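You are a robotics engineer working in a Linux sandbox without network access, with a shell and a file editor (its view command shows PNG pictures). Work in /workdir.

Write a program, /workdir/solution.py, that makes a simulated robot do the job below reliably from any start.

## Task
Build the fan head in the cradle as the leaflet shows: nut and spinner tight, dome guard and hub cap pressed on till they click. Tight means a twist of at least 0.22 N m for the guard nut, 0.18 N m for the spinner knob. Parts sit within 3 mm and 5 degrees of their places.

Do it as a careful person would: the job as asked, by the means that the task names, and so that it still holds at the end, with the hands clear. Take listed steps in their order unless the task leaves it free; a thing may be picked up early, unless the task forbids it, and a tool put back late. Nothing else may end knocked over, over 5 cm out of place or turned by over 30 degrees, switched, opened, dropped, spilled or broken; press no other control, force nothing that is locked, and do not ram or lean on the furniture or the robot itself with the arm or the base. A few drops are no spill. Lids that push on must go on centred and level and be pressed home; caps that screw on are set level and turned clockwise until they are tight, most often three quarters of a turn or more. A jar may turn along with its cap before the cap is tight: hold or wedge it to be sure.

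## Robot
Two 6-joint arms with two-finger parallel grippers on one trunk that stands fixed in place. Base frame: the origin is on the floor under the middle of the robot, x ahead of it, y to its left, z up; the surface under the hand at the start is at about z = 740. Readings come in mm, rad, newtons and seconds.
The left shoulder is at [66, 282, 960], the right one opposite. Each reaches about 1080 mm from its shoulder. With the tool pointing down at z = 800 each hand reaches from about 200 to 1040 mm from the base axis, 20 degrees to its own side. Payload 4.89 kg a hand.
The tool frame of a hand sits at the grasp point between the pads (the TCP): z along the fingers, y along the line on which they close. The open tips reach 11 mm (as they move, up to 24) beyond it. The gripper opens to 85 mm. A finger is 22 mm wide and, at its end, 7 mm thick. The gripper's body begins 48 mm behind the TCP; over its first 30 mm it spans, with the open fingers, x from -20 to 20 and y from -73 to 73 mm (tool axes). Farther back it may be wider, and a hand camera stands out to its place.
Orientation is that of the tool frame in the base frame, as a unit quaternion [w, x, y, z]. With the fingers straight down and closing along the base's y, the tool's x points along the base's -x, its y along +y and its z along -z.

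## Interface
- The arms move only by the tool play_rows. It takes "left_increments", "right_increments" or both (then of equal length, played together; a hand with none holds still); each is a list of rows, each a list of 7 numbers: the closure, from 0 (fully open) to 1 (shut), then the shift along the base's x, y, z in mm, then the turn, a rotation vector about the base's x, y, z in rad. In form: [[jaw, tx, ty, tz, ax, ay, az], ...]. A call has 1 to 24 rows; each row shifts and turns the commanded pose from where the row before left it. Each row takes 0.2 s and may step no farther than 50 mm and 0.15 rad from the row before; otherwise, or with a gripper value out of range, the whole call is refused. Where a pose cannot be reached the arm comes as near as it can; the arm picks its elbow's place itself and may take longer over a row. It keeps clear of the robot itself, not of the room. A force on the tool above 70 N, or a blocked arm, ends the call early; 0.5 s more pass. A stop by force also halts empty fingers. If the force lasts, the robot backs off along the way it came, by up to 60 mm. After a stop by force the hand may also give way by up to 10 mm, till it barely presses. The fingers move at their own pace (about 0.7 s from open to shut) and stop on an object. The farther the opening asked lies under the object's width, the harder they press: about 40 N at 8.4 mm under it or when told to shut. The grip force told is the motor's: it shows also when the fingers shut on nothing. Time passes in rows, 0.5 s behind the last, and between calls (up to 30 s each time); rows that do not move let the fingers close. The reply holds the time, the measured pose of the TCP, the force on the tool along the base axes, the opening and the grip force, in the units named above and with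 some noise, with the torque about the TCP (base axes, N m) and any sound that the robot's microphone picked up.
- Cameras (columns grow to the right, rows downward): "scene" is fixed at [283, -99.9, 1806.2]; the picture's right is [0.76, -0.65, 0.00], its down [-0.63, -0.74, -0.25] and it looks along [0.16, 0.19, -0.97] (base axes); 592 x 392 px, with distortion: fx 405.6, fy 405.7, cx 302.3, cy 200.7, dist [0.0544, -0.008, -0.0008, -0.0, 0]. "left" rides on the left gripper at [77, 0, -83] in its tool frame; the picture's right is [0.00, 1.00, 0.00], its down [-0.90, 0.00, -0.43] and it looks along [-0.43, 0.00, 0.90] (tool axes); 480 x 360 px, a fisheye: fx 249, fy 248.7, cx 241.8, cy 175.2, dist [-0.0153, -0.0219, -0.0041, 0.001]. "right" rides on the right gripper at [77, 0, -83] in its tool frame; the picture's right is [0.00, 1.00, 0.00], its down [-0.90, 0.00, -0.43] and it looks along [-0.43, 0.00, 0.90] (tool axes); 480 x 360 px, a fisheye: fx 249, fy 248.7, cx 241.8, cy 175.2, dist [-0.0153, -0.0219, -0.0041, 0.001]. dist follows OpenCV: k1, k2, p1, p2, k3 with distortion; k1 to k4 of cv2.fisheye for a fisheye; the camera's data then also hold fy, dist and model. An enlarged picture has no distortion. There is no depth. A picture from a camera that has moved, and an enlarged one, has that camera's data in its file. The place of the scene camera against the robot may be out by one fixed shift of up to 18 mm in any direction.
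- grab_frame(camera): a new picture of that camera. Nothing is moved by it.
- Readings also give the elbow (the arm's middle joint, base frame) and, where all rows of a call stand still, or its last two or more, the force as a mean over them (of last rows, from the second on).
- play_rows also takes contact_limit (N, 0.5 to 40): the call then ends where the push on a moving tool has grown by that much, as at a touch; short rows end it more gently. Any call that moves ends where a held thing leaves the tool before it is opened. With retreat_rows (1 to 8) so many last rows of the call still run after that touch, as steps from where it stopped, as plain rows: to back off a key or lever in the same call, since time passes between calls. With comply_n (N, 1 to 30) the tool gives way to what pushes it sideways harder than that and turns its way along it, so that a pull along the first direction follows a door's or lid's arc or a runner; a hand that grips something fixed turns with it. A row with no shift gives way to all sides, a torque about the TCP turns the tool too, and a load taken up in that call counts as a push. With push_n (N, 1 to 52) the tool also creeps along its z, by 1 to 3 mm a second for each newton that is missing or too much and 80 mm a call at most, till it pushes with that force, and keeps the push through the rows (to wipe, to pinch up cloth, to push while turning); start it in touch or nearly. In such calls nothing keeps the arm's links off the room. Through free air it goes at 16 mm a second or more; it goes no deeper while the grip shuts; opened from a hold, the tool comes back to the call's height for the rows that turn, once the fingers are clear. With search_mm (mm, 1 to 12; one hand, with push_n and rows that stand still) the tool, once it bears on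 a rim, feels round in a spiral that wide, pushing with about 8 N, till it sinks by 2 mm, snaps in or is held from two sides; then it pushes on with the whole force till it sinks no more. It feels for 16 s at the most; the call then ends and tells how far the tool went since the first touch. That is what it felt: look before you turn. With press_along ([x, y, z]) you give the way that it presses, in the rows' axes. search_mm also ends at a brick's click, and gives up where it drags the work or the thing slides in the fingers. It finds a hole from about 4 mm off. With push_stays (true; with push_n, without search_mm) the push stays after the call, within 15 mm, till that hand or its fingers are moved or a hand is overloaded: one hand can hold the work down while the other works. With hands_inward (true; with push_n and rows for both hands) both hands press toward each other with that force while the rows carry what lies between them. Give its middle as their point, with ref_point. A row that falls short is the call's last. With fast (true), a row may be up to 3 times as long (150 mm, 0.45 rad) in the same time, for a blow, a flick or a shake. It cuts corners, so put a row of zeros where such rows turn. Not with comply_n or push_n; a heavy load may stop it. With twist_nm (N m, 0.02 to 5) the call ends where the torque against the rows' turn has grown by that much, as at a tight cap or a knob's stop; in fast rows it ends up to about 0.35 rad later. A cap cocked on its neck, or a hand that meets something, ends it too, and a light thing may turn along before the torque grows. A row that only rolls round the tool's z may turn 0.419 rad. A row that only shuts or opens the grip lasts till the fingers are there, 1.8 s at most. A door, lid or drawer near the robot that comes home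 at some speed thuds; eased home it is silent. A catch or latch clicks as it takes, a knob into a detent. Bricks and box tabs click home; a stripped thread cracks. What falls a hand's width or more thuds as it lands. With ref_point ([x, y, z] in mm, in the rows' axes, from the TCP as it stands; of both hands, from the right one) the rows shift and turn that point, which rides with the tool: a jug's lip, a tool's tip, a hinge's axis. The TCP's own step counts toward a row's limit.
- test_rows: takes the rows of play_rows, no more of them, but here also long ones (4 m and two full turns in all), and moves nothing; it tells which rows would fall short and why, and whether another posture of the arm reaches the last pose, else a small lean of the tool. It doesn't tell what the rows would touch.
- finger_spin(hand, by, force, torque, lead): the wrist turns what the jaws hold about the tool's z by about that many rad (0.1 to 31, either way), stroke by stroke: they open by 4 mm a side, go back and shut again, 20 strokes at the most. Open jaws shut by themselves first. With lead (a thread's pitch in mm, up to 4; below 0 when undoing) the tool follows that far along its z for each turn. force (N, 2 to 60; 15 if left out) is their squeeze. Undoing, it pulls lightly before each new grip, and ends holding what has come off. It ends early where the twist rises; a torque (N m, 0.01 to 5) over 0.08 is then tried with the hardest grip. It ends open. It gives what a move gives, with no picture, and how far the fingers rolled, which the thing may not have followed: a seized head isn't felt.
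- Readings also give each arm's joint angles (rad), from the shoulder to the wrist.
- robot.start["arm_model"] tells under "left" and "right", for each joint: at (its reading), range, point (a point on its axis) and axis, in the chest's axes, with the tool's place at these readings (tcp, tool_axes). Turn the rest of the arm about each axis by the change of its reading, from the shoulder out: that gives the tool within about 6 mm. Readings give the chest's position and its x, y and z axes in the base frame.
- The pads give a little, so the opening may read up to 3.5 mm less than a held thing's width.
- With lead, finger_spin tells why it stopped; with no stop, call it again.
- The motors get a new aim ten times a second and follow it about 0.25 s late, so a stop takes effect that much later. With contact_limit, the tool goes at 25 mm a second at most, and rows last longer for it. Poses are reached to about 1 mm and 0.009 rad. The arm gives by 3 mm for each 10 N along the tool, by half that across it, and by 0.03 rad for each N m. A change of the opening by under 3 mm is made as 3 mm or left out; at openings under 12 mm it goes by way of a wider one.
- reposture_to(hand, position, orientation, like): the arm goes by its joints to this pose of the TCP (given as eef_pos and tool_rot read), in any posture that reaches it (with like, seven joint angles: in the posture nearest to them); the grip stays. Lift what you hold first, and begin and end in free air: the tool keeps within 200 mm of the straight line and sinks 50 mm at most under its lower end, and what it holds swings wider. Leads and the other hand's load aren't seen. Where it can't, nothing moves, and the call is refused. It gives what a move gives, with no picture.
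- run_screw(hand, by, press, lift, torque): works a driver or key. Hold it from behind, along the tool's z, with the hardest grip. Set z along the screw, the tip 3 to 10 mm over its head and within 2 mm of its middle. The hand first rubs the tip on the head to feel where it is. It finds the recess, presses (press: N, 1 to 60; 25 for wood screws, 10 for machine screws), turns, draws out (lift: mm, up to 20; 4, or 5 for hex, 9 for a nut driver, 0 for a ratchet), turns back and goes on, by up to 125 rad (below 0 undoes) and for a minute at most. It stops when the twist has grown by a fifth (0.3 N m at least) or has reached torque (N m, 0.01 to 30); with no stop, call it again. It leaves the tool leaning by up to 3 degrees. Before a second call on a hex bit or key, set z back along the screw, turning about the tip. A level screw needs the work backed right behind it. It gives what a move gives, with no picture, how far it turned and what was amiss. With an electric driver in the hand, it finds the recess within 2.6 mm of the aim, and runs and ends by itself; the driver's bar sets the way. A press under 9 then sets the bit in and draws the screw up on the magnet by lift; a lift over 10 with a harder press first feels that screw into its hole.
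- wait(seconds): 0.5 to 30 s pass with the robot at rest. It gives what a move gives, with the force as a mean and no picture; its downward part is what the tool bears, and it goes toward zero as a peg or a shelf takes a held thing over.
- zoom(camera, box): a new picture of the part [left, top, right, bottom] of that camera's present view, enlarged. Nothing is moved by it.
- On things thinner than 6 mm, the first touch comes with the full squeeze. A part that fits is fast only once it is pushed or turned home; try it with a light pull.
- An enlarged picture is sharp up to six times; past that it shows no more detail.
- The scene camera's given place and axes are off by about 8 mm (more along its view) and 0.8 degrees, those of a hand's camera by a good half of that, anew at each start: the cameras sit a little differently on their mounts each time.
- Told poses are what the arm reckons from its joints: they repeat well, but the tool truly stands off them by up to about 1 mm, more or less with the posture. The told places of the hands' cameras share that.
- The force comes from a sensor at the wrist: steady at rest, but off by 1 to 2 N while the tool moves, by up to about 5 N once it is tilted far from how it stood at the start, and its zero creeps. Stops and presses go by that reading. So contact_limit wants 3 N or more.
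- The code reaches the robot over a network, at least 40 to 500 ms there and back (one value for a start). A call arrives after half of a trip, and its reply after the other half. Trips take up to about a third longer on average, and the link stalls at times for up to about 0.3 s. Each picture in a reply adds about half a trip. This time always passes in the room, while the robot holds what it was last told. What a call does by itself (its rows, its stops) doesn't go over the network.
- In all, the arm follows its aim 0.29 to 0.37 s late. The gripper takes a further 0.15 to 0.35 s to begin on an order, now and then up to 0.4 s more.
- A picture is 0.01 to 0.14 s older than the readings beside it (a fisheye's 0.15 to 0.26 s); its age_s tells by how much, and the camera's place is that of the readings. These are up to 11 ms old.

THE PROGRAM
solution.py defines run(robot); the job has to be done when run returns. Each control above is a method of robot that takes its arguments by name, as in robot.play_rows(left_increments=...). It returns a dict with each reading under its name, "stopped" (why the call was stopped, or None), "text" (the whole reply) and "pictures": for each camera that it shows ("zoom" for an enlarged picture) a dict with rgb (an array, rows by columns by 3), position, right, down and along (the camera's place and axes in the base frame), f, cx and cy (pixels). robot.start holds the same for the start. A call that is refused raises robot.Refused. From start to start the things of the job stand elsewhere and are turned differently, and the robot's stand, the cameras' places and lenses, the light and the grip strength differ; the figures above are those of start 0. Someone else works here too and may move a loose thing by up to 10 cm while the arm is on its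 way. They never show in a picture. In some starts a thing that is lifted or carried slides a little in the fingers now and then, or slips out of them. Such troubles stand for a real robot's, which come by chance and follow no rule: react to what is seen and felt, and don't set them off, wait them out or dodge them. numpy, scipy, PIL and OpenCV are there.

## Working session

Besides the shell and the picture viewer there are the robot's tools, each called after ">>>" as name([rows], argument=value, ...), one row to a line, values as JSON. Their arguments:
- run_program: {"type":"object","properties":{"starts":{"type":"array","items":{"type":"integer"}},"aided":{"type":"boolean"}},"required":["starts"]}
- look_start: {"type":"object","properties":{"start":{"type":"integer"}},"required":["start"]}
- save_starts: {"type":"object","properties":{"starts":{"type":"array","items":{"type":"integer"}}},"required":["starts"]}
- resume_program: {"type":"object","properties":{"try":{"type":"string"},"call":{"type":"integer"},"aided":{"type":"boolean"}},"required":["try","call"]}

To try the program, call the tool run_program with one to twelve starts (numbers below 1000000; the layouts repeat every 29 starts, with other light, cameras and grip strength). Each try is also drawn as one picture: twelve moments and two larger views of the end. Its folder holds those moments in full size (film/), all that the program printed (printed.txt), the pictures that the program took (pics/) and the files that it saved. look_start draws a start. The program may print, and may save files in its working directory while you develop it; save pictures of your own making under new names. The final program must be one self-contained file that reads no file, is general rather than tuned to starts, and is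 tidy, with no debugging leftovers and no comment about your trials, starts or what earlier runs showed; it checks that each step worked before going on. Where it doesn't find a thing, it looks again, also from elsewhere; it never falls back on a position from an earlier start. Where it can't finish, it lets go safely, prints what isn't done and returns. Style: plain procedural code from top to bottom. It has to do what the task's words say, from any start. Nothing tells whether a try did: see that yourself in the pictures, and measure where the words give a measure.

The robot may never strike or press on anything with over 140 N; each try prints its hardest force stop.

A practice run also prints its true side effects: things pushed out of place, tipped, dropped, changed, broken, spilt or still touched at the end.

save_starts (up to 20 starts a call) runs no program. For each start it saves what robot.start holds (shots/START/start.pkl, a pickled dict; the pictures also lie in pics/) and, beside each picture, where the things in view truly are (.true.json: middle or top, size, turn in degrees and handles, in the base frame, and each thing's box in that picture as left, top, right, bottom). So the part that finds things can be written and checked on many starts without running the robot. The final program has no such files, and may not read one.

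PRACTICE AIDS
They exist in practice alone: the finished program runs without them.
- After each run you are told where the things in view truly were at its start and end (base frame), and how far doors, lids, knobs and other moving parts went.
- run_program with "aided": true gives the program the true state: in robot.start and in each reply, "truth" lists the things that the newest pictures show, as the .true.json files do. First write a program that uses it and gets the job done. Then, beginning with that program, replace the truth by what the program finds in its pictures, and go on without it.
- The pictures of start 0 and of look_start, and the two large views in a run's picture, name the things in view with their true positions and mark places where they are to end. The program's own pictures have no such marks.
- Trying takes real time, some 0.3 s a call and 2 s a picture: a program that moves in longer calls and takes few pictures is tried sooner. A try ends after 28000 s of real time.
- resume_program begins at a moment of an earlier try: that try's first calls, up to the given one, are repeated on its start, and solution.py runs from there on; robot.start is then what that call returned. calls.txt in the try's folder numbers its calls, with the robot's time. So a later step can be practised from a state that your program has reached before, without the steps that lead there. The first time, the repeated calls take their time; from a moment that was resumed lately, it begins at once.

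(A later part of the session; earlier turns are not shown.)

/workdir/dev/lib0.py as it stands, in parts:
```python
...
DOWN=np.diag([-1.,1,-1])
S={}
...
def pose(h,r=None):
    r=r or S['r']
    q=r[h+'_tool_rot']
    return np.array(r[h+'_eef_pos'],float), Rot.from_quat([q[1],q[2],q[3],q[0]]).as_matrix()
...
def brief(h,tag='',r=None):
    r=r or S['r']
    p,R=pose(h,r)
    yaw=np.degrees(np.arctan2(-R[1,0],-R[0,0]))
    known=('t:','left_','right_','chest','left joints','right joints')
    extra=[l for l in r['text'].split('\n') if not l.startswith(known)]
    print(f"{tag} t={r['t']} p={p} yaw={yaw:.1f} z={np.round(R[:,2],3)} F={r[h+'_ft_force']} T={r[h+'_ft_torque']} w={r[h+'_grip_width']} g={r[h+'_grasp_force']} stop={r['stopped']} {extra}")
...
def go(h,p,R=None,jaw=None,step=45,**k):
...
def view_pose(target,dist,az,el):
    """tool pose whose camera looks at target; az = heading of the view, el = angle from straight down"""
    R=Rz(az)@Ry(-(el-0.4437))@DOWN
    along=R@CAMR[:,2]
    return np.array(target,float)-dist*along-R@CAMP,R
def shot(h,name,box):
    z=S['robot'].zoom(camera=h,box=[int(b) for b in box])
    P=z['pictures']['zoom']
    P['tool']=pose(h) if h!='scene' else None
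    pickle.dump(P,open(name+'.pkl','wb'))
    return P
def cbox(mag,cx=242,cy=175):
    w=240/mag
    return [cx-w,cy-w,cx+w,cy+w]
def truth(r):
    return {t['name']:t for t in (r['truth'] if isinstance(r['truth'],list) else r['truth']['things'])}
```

```bash
cd /workdir; head -c 5000 runs/004_start0/printed.txt; ls runs/004_start0; python3 -c "
from PIL import Image
import pickle,glob
d='runs/004_start0/'
def L(n): return Image.fromarray(pickle.load(open(glob.glob(d+'**/'+n+'.pkl',recursive=True)[0],'rb'))['rgb'])
for o,ns in (('m1',['bowl_guard','dome_guard','fan_motor','cradle']),('m2',['guard_nut','spinner_knob','hub_cap','fan_impeller'])):
    W=Image.new('RGB',(480*3,480*4))
    for j,n in enumerate(ns):
        for k in range(3): W.paste(L(f'{n}_{k}').point(lambda v:min(255,int(255*(v/255)**0.7))),(480*k,480*j))
    W.save(f'dev/{o}.png')
"
```

```text
[{'name': 'fan motor', 'centre': [297.0, 148.0, 797.0], 'size': [50.0, 50.0, 114.0], 'yaw': 149.0, 'tilt': 0, 'foot_top_z': [740.0, 854.0]}, {'name': 'bowl guard', 'centre': [477.0, 260.0, 759.0], 'size': [167.0, 167.0, 39.0], 'yaw': -166.0, 'tilt': 0, 'foot_top_z': [740.0, 779.0]}, {'name': 'fan impeller', 'centre': [311.0, -207.0, 754.0], 'size': [132.0, 132.0, 28.0], 'yaw': -37.0, 'tilt': 0, 'foot_top_z': [740.0, 768.0]}, {'name': 'guard nut', 'centre': [308.0, 288.0, 746.0], 'size': [40.0, 40.0, 13.0], 'yaw': -143.0, 'tilt': 0, 'foot_top_z': [740.0, 753.0]}, {'name': 'spinner knob', 'centre': [509.0, 89.0, 748.0], 'size': [27.0, 25.0, 16.0], 'yaw': 122.0, 'tilt': 0, 'foot_top_z': [740.0, 756.0]}, {'name': 'dome guard', 'centre': [551.0, -219.0, 769.0], 'size': [169.0, 169.0, 58.0], 'yaw': -57.0, 'tilt': 0, 'foot_top_z': [740.0, 797.0]}, {'name': 'hub cap', 'centre': [365.0, 62.0, 746.0], 'size': [36.0, 36.0,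 12.0], 'yaw': 141.0, 'tilt': 0, 'foot_top_z': [740.0, 752.0]}, {'name': 'leaflet', 'centre': [808.0, 19.0, 873.0], 'size': [420.0, 193.0, 265.0], 'yaw': -91.0, 'tilt': 0, 'foot_top_z': [740.0, 1005.0]}, {'name': 'blue plug', 'centre': [485.0, 471.0, 747.0], 'size': [14.0, 14.0, 48.0], 'yaw': -90.0, 'tilt': 90, 'foot_top_z': [740.0, 754.0]}, {'name': 'green plug', 'centre': [430.0, 471.0, 747.0], 'size': [14.0, 14.0, 48.0], 'yaw': -90.0, 'tilt': 90, 'foot_top_z': [740.0, 754.0]}, {'name': 'red plug', 'centre': [375.0, 459.0, 747.0], 'size': [14.0, 14.0, 48.0], 'yaw': -90.0, 'tilt': 90, 'foot_top_z': [740.0, 754.0]}]
bowl guard t=5.0 p=[511.1 259.6 900.8] yaw=-0.1 z=[-0.435 -0.004 -0.901] F=[1.1, -0.4, -0.7] T=[0.06, 0.17, -0.07] w=85.2 g=0.2 stop=None []
bowl guard t=9.0 p=[384.3 259.4 896.6] yaw=-0.0 z=[ 0.348  0.    -0.937] F=[0.3, 0.8, -0.1] T=[-0.11, 0.04, 0.0] w=85.2 g=0.1 stop=None []
bowl guard t=13.8 p=[438.5 358.8 886.2] yaw=-68.8 z=[ 0.156 -0.407 -0.9  ] F=[-0.9, 0.1, -1.1] T=[-0.12, -0.17, 0.09] w=85.2 g=0.0 stop=None []
guard nut t=19.2 p=[341.8 288.6 888. ] yaw=-0.4 z=[-0.433  0.006 -0.901] F=[1.2, -0.3, -0.5] T=[0.05, 0.16, -0.05] w=85.2 g=0.2 stop=None []
guard nut t=23.6 p=[257.4 328.4 939.4] yaw=-26.3 z=[ 0.137 -0.114 -0.984] F=[0.8, 0.3, -0.3] T=[-0.05, 0.11, 0.01] w=85.2 g=0.0 stop=None ["left hand out of reach, approached as far as the arm can: row 1 (row 1: the arm would meet the robot's body; short by 31.0 mm and 0.105 rad)"]
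guard nut t=26.6 p=[257.2 328.5 940.2] yaw=-26.9 z=[ 0.136 -0.115 -0.984] F=[0.7, -0.2, -0.4] T=[0.01, 0.09, 0.01] w=85.2 g=0.1 stop=None ["left hand out of reach, approached as far as the arm can: row 1 (row 1: the arm would meet the robot's body; short by 15.0 mm and 0.122 rad)"]
fan motor t=30.6 p=[331.  148.6 939.9] yaw=0.2 z=[-0.429 -0.005 -0.903] F=[0.3, 0.0, 0.0] T=[0.0, 0.03, -0.04] w=85.2 g=0.1 stop=None []
fan motor t=35.1 p=[220.4 201.  934.2] yaw=-34.3 z=[ 0.288 -0.196 -0.937] F=[0.2, 0.7, -0.2] T=[-0.12, 0.02, 0.01] w=85.2 g=0.1 stop=None []
fan motor t=38.9 p=[254.4 241.2 941.2] yaw=-65.0 z=[ 0.182 -0.393 -0.901] F=[-0.9, -0.5, -1.0] T=[-0.04, -0.16, 0.09] w=85.2 g=0.0 stop=None ["left hand out of reach, approached as far as the arm can: row 1 (row 1: the arm would meet the robot's body; short by 18.0 mm and 0.07 rad)"]
spinner knob t=44.1 p=[543.3  88.8 889.6] yaw=0.1 z=[-0.429  0.004 -0.903] F=[0.7, -0.8, 0.2] T=[0.13, 0.07, -0.09] w=85.2 g=0.1 stop=None []
spinner knob t=48.6 p=[416.5  89.2 885.8] yaw=-0.2 z=[ 0.348  0.004 -0.937] F=[0.7, 0.5, 0.1] T=[-0.08, 0.1, 0.02] w=85.2 g=0.1 stop=None []
spinner knob t=53.6 p=[470.2 186.8 875.7] yaw=-69.1 z=[ 0.161 -0.409 -0.898] F=[-0.6, 0.3, -0.4] T=[-0.11, -0.1, 0.06] w=85.2 g=0.0 stop=None []
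hub cap t=59.0 p=[398.8  62.  888. ] yaw=0.1 z=[-0.431  0.004 -0.902] F=[0.7, -0.5, -0.6] T=[0.08, 0.11, -0.06] w=85.2 g=0.1 stop=None []
hub cap t=63.8 p=[288.7 114.4 883.2] yaw=-34.3 z=[ 0.288 -0.196 -0.937] F=[-0.5, 1.2, -0.4] T=[-0.19, -0.08, 0.01] w=85.2 g=0.0 stop=None []
hub cap t=68.1 p=[325.5 160.6 873.2] yaw=-68.6 z=[ 0.155 -0.415 -0.896] F=[-0.3, 0.5, -0.5] T=[-0.13, -0.08, 0.04] w=85.2 g=0.0 stop=None []
cradle t=73.3 p=[512.6 -14.  897.5] yaw=-0.1 z=[-0.429  0.    -0.903] F=[0.7, -0.6, -0.3] T=[0.08, 0.08, -0.07] w=85.2 g=0.1 stop=None []
cradle t=77.5 p=[385.3 -14.7 891.9] yaw=0.0 z=[ 0.347 -0.002 -0.938] F=[-0.1, 0.8, 0.0] T=[-0.11, 0.0, 0.0] w=85.2 g=0.0 stop=None []
cradle t=82.5 p=[439.   83.6 882.8] yaw=-69.0 z=[ 0.158 -0.409 -0.899] F=[-1.4, 0.3, -0.8] T=[-0.12, -0.22, 0.12] w=85.2 g=0.1 stop=None []
dome guard t=88.8 p=[ 585.3 -219.2  910.8] yaw=0.2 z=[-0.429  0.003 -0.903] F=[-0.4, 0.5, -1.0] T=[-0.06, 0.02, 0.09] w=85.2 g=0.1 stop=None []
dome guard t=92.8 p=[ 458.8 -218.8  906. ] yaw=-0.3 z=[ 0.344 -0.007 -0.939] F=[0.6, 0.4, 1.0] T=[-0.05, 0.09, -0.04] w=85.2 g=0.1 stop=None []
dome guard t=97.5 p=[ 512.9 -317.5  896.6] yaw=69.0 z=[ 0.158  0.407 -0.9  ] F=[0.4, 0.6, -0.2] T=[-0.08, -0.03, 0.01] w=85.2 g=0.0 stop=None []
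fan impeller t=102.5 p=[ 345.1 -206.7  896.6] yaw=0.3 z=[-0.433 bowl_guard_0.pkl
bowl_guard_1.pkl
bowl_guard_2.pkl
calls.txt
cradle_0.pkl
cradle_1.pkl
cradle_2.pkl
dome_guard_0.pkl
dome_guard_1.pkl
dome_guard_2.pkl
fan_impeller_0.pkl
fan_impeller_1.pkl
fan_impeller_2.pkl
fan_motor_0.pkl
fan_motor_1.pkl
fan_motor_2.pkl
film
film.png
guard_nut_0.pkl
guard_nut_1.pkl
guard_nut_2.pkl
hub_cap_0.pkl
hub_cap_1.pkl
hub_cap_2.pkl
pics
printed.txt
solution.py
spinner_knob_0.pkl
spinner_knob_1.pkl
spinner_knob_2.pkl
```

View /workdir/dev/m1.png

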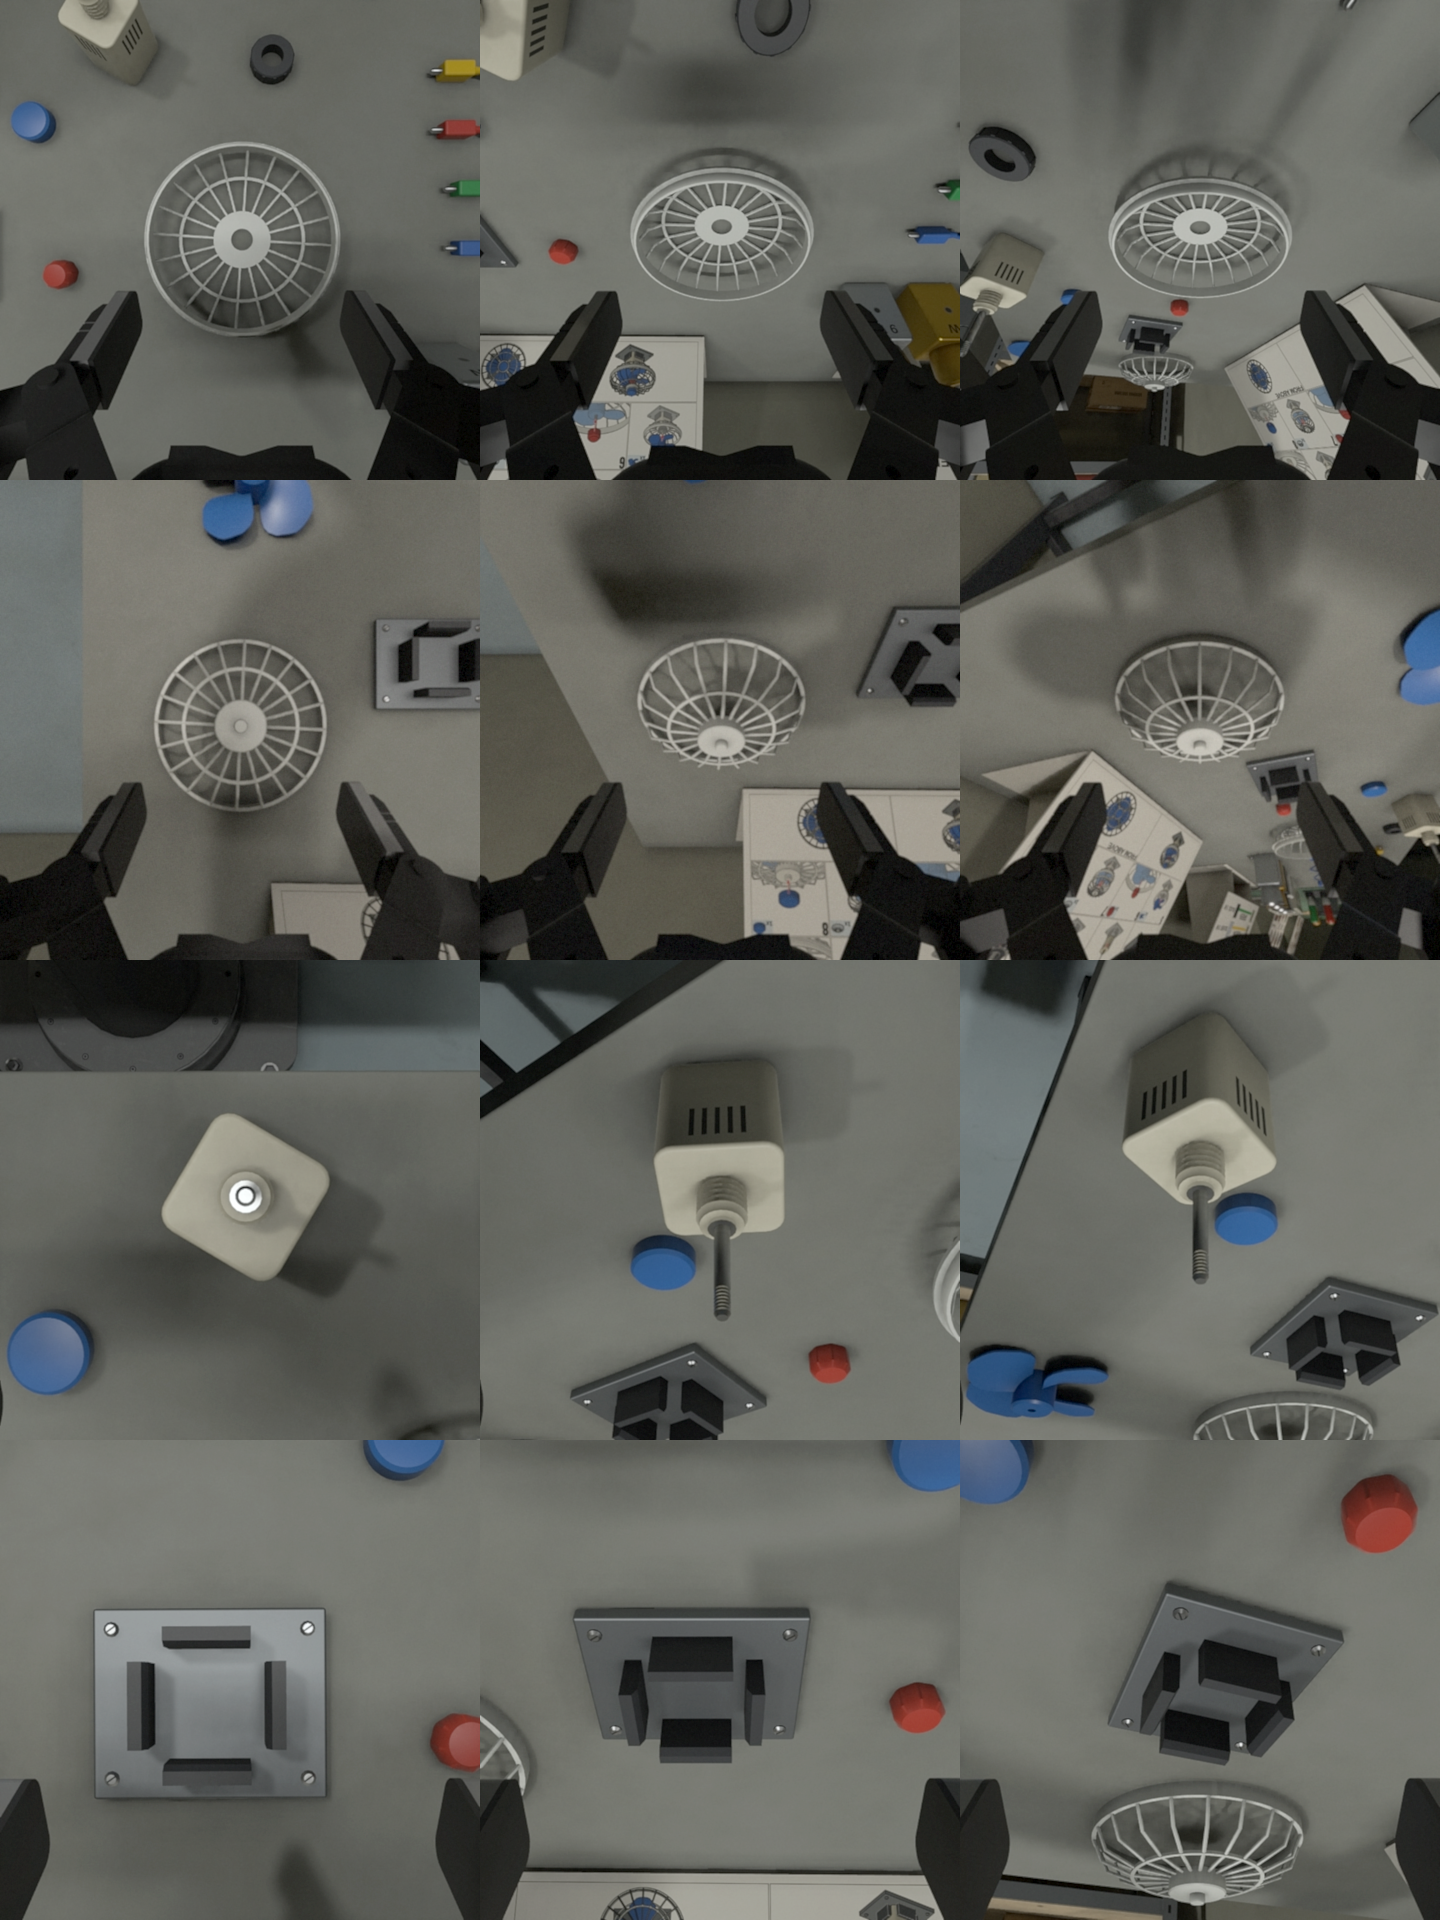

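View /workdir/dev/m2.png

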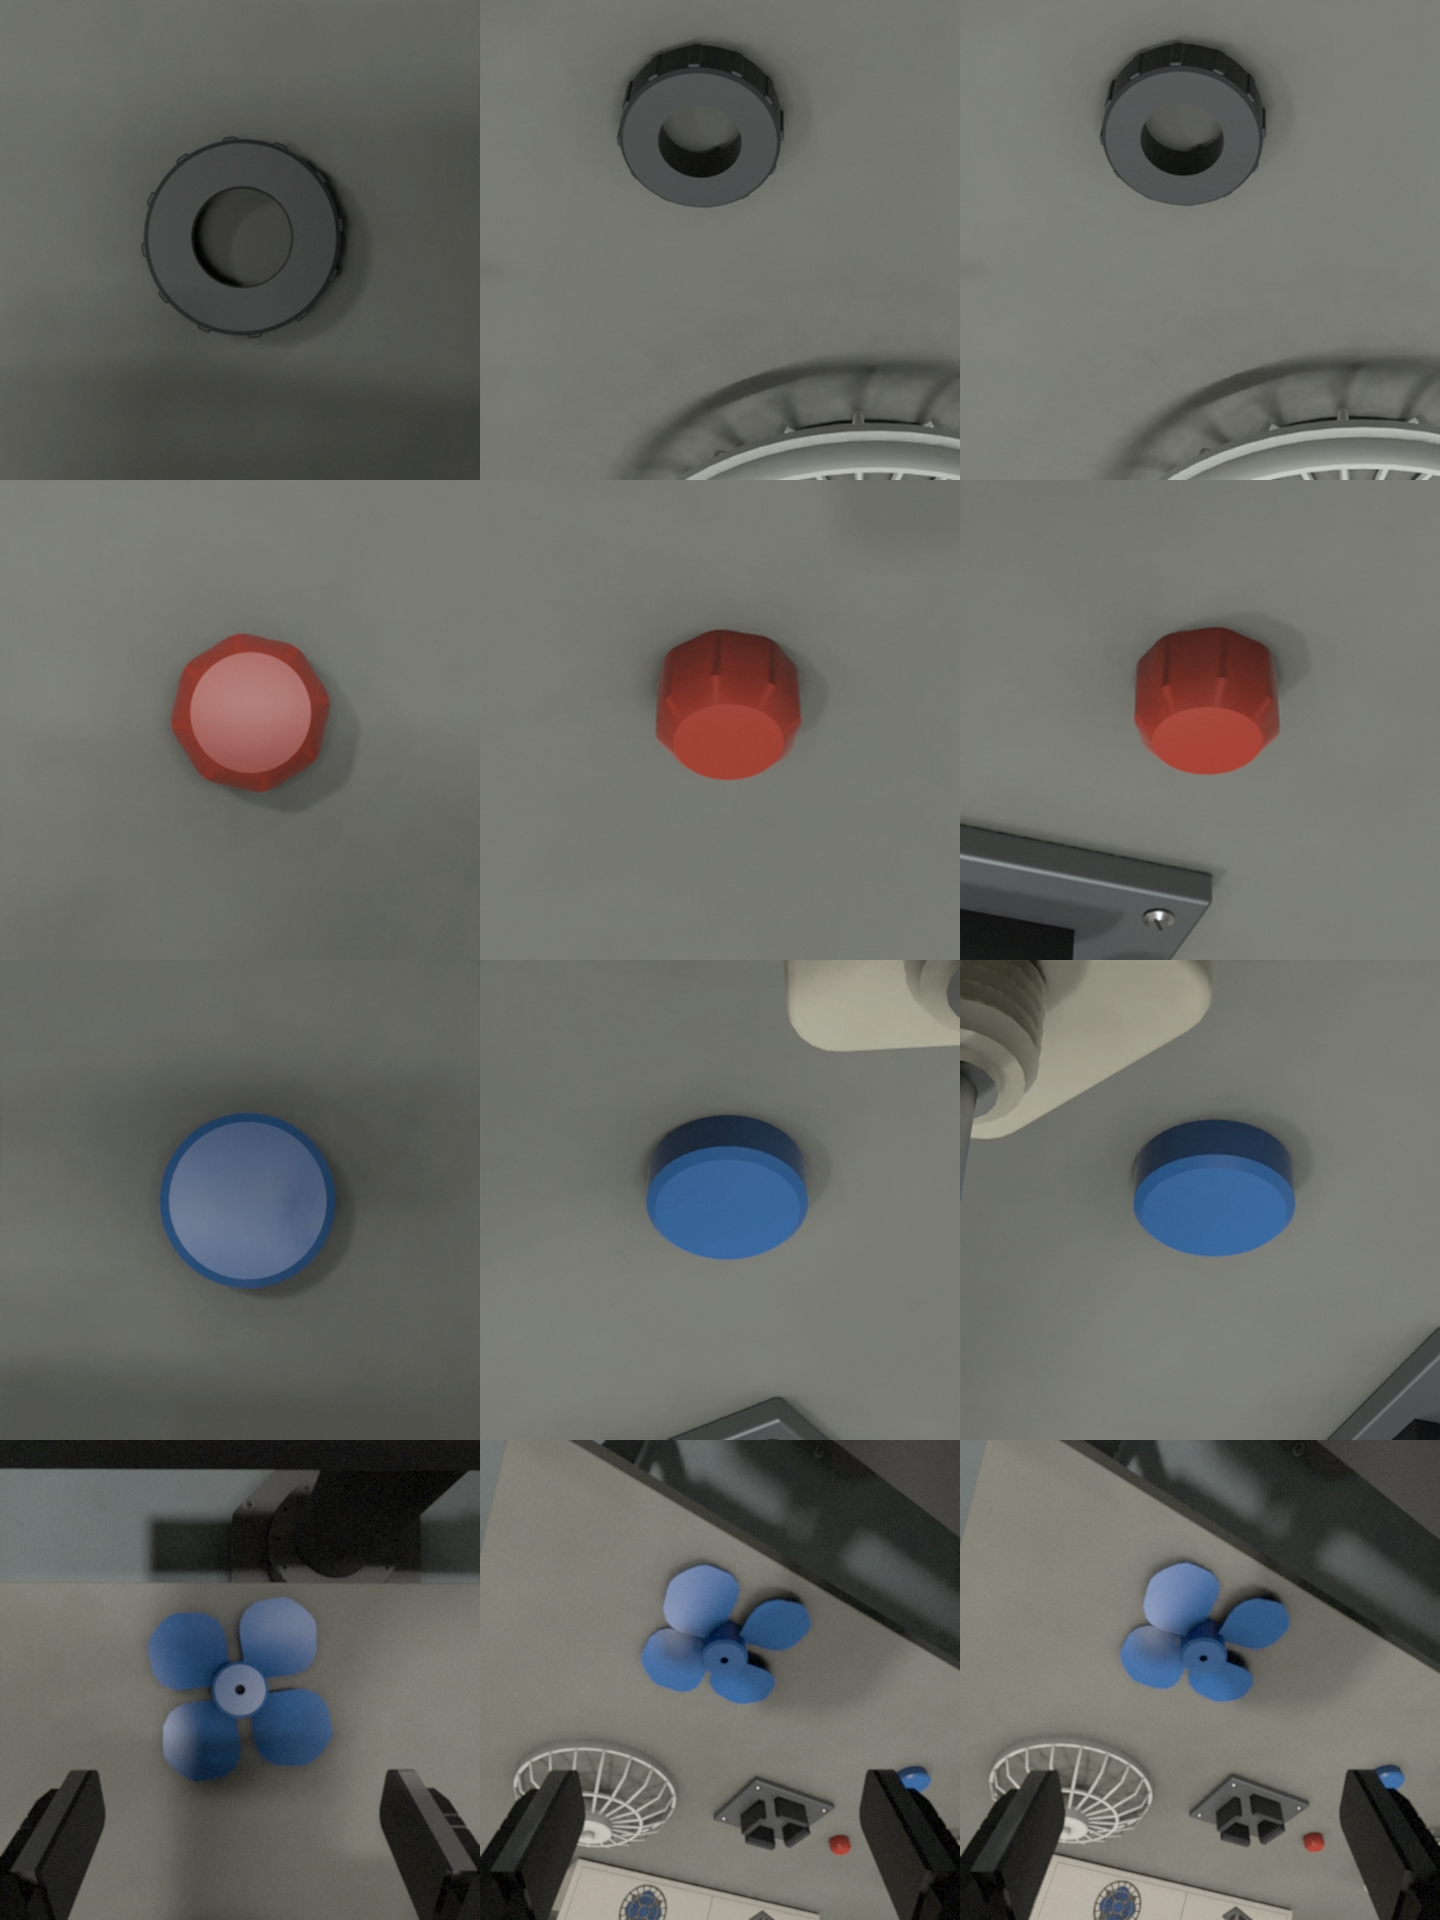

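```bash
cd /workdir; cat > dev/e2.py <<'E'
def run(robot):
    S['robot']=robot; S['r']=robot.start
    T=truth(robot.start)
    go('right',[600,-450,1050],DOWN)
    def look(h,name,c,d,az,el,mags):
        p,R=view_pose(c,d,az,el)
        p0,_=pose(h)
        go(h,[p0[0],p0[1],max(p0[2],960)])
        go(h,[p[0],p[1],max(p[2],960)],R)
        go(h,p,R)
        go(h,p,R)
        brief(h,name)
        for m in mags: shot(h,f'{name}_{m}',cbox(m))
    h='left'
    look(h,'bowl_top',[477,260,760],230,0,0.0,[2.4])
    look(h,'bowl_rim_top',[477,340,779],160,0,0.0,[6])
    look(h,'bowl_rim_side',[477,180,765],200,0,1.3,[6,2])
    look(h,'bowl_hub',[477,260,742],200,0,0.5,[6])
    look(h,'motor_side',[297,148,800],280,-1.6,1.3,[4])
    look(h,'motor_boss',[297,148,825],200,-1.6,1.3,[6])
    look(h,'cradle_top',[478,-15,750],200,0,0.0,[3.5])
    look(h,'cradle_side',[478,-15,755],230,0,1.25,[4])
    go('left',[500,450,1050],DOWN); h='right'
    look(h,'dome_top',[551,-219,770],230,0,0.0,[2.4])
    look(h,'dome_rim_side',[551,-295,755],200,0,1.3,[6])
    look(h,'dome_side',[551,-219,770],260,0.0,1.35,[2.6])
    look(h,'dome_hub',[551,-219,790],180,0,1.35,[6])
    look(h,'imp_top',[311,-207,760],220,0,0.0,[3])
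    look(h,'imp_side',[311,-207,755],240,1.7,1.3,[3.4])
E
cat dev/lib0.py dev/e2.py > solution.py
cat > dev/mont.py <<'E'
import sys,pickle,glob
from PIL import Image,ImageDraw
import numpy as np
def load(f):
    if f.endswith('.pkl'): return Image.fromarray(pickle.load(open(f,'rb'))['rgb'])
    return Image.open(f).convert('RGB')
def mont(files,cols,out,size=480,rot=True,gamma=0.7):
    n=len(files); W=Image.new('RGB',(size*cols,size*((n+cols-1)//cols)))
    for k,f in enumerate(files):
        im=load(f).point(lambda v:min(255,int(255*(v/255)**gamma)))
        if rot: im=im.rotate(180)
        s=size/max(im.size); im=im.resize((int(im.size[0]*s),int(im.size[1]*s)),Image.LANCZOS)
        ImageDraw.Draw(im).text((4,4),f.split('/')[-1][:-4],fill=(255,255,0))
        W.paste(im,(size*(k%cols),size*(k//cols)))
    W.save(out)
if __name__=='__main__':
    mont(sys.argv[4:],int(sys.argv[1]),'/workdir/dev/'+sys.argv[3]+'.png',int(sys.argv[2]))
E
```

```text
(no output)
```

>>> run_program(starts=[0])

```text
start 0: the program crashed; ended at 0 s after 0 calls; force stops 0; side effects: none; picture: runs/005_start0/film.png
truly, at the start (base frame, mm): fan motor middle [297.0, 148.0, 797.0], turned 149.0 degrees; bowl guard middle [477.0, 260.0, 759.0], turned -166.0 degrees; fan impeller middle [311.0, -207.0, 754.0], turned -37.0 degrees; guard nut middle [308.0, 288.0, 746.0], turned -143.0 degrees; spinner knob middle [509.0, 89.0, 748.0], turned 122.0 degrees; dome guard middle [551.0, -219.0, 769.0], turned -57.0 degrees; hub cap middle [365.0, 62.0, 746.0], turned 141.0 degrees; leaflet middle [808.0, 19.0, 873.0], turned -91.0 degrees; blue plug middle [485.0, 471.0, 747.0], turned -90.0 degrees; green plug middle [430.0, 471.0, 747.0], turned -90.0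 degrees; red plug middle [375.0, 459.0, 747.0], turned -90.0 degrees
truly, at the end (base frame, mm): fan motor middle [297.0, 148.0, 797.0], turned 149.0 degrees; bowl guard middle [477.0, 260.0, 759.0], turned -166.0 degrees; fan impeller middle [311.0, -207.0, 754.0], turned -37.0 degrees; guard nut middle [308.0, 288.0, 746.0], turned -143.0 degrees; spinner knob middle [509.0, 89.0, 748.0], turned 122.0 degrees; dome guard middle [551.0, -219.0, 769.0], turned -57.0 degrees; hub cap middle [365.0, 62.0, 746.0], turned 141.0 degrees; leaflet middle [808.0, 19.0, 873.0], turned -91.0 degrees; blue plug middle [485.0, 471.0, 747.0], turned -90.0 degrees; green plug middle [430.0, 471.0, 747.0], turned -90.0 degrees; red plug middle [375.0, 459.0, 747.0], turned -90.0 degrees
Traceback (most recent call last):
  File "solution.py", line 58, in run
    T=truth(robot.start)
  File "solution.py", line 55, in truth
    return {t['name']:t for t in (r['truth'] if isinstance(r['truth'],list) else r['truth']['things'])}
                                                           ~^^^^^^^^^
KeyError: 'truth'
```

>>> run_program(starts=[0], aided=true)

```text
start 0: the program ran to its end; ended at 92 s after 73 calls; force stops 0; side effects: none; picture: runs/006_start0/film.png
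truly, at the start (base frame, mm): fan motor middle [297.0, 148.0, 797.0], turned 149.0 degrees; bowl guard middle [477.0, 260.0, 759.0], turned -166.0 degrees; fan impeller middle [311.0, -207.0, 754.0], turned -37.0 degrees; guard nut middle [308.0, 288.0, 746.0], turned -143.0 degrees; spinner knob middle [509.0, 89.0, 748.0], turned 122.0 degrees; dome guard middle [551.0, -219.0, 769.0], turned -57.0 degrees; hub cap middle [365.0, 62.0, 746.0], turned 141.0 degrees; leaflet middle [808.0, 19.0, 873.0], turned -91.0 degrees; blue plug middle [485.0, 471.0, 747.0], turned -90.0 degrees; green plug middle [430.0, 471.0, 747.0], turned -90.0 degrees; red plug middle [375.0, 459.0, 747.0], turned -90.0 degrees
truly, at the end (base frame, mm): fan motor middle [297.0, 148.0, 797.0], turned 149.0 degrees; bowl guard middle [477.0, 260.0, 759.0], turned -166.0 degrees; fan impeller middle [311.0, -207.0, 754.0], turned -37.0 degrees; guard nut middle [308.0, 288.0, 746.0], turned -143.0 degrees; spinner knob middle [509.0, 89.0, 748.0], turned 122.0 degrees; dome guard middle [551.0, -219.0, 769.0], turned -57.0 degrees; hub cap middle [365.0, 62.0, 746.0], turned 141.0 degrees; blue plug middle [485.0, 471.0, 747.0], turned -90.0 degrees; green plug middle [430.0, 471.0, 747.0], turned -90.0 degrees; red plug middle [375.0, 459.0, 747.0], turned -90.0 degrees; yellow plug middle [320.0, 459.0, 747.0], turned -90.0 degrees; wiring chart middle [821.0, 700.0, 908.0], turned -90.0 degrees
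bowl_top t=6.5 p=[510.7 260.1 882.3] yaw=0.1 z=[-0.429 -0.002 -0.903] F=[0.6, 0.0, -0.2] T=[0.02, 0.09, -0.04] w=85.2 g=0.0 stop=None []
bowl_rim_top t=11.3 p=[511.  339.3 831.1] yaw=0.1 z=[-0.425 -0.002 -0.905] F=[0.5, -0.1, -0.3] T=[0.03, 0.07, -0.05] w=85.2 g=0.1 stop=None []
bowl_rim_side t=18.1 p=[398.1 179.5 822.9] yaw=0.5 z=[ 0.754  0.002 -0.657] F=[-1.1, 2.5, -1.2] T=[-0.28, -0.23, -0.24] w=85.2 g=0.0 stop=None []
bowl_hub t=24.4 p=[462.6 260.3 839.1] yaw=-0.2 z=[ 0.058  0.002 -0.998] F=[0.3, 0.4, -0.2] T=[-0.06, 0.06, 0.02] w=85.2 g=0.0 stop=None []
motor_side t=31.1 p=[313.9 300.8 959.8] yaw=-82.9 z=[ 0.032 -0.721 -0.692] F=[-1.6, 0.3, -1.8] T=[-0.27, -0.21, 0.17] w=85.2 g=0.0 stop=None ["left hand out of reach, approached as far as the arm can: row 1 (row 1: the arm would meet the robot's body; short by 41.0 mm and 0.07 rad)"]
motor_boss t=35.6 p=[300.1 227.3 881.8] yaw=-91.7 z=[-0.021 -0.754 -0.657] F=[-1.7, 0.4, -1.1] T=[-0.24, -0.19, 0.18] w=85.2 g=0.0 stop=None []
cradle_top t=42.9 p=[511.9 -14.7 842. ] yaw=-0.2 z=[-0.429 -0.003 -0.903] F=[0.7, -0.4, -0.3] T=[0.06, 0.09, -0.05] w=85.2 g=0.0 stop=None []
cradle_side t=49.3 p=[373.5 -14.9 825.7] yaw=-0.0 z=[ 0.721  0.    -0.693] F=[-0.4, 1.9, -1.2] T=[-0.22, -0.17, -0.14] w=85.2 g=0.1 stop=None []
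dome_top t=57.8 p=[ 585.3 -219.1  891.9] yaw=-0.5 z=[-0.426 -0.002 -0.905] F=[-0.6, -0.3, -1.0] T=[0.07, -0.02, 0.04] w=85.2 g=0.0 stop=None []
dome_rim_side t=64.4 p=[ 471.6 -295.1  811.8] yaw=-0.0 z=[ 0.757 -0.004 -0.654] F=[0.5, 0.6, 1.8] T=[-0.06, 0.17, -0.12] w=85.2 g=0.1 stop=None []
dome_side t=69.7 p=[ 409.6 -218.8  836.6] yaw=-0.4 z=[ 0.789  0.005 -0.614] F=[0.5, 0.5, 1.9] T=[-0.06, 0.22, -0.1] w=85.2 g=0.1 stop=None []
dome_hub t=76.5 p=[ 488.  -218.7  837.9] yaw=0.1 z=[ 0.785 -0.002 -0.62 ] F=[0.1, 0.7, 2.1] T=[-0.07, 0.19, -0.14] w=85.2 g=0.1 stop=None []
imp_top t=83.9 p=[ 344.5 -206.9  871.7] yaw=0.2 z=[-0.427  0.003 -0.904] F=[-0.4, 0.1, -0.5] T=[-0.02, -0.05, 0.09] w=85.2 g=0.0 stop=None []
imp_side t=91.5 p=[ 326.7 -324.6  822.6] yaw=97.3 z=[-0.096  0.748 -0.656] F=[-0.3, 1.2, -1.2] T=[-0.03, -0.11, 0.01] w=85.2 g=0.1 stop=None []
```

```bash
cd /workdir/runs/006_start0; python3 ../../dev/mont.py 3 600 m1 bowl_top_2.4.pkl bowl_rim_top_6.pkl bowl_rim_side_6.pkl bowl_rim_side_2.pkl bowl_hub_6.pkl motor_boss_6.pkl  motor_side_4.pkl cradle_top_3.5.pkl cradle_side_4.pkl;  python3 ../../dev/mont.py 3 600 m2 dome_top_2.4.pkl dome_rim_side_6.pkl dome_side_2.6.pkl dome_hub_6.pkl imp_top_3.pkl imp_side_3.4.pkl
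```

```text
(no output)
```

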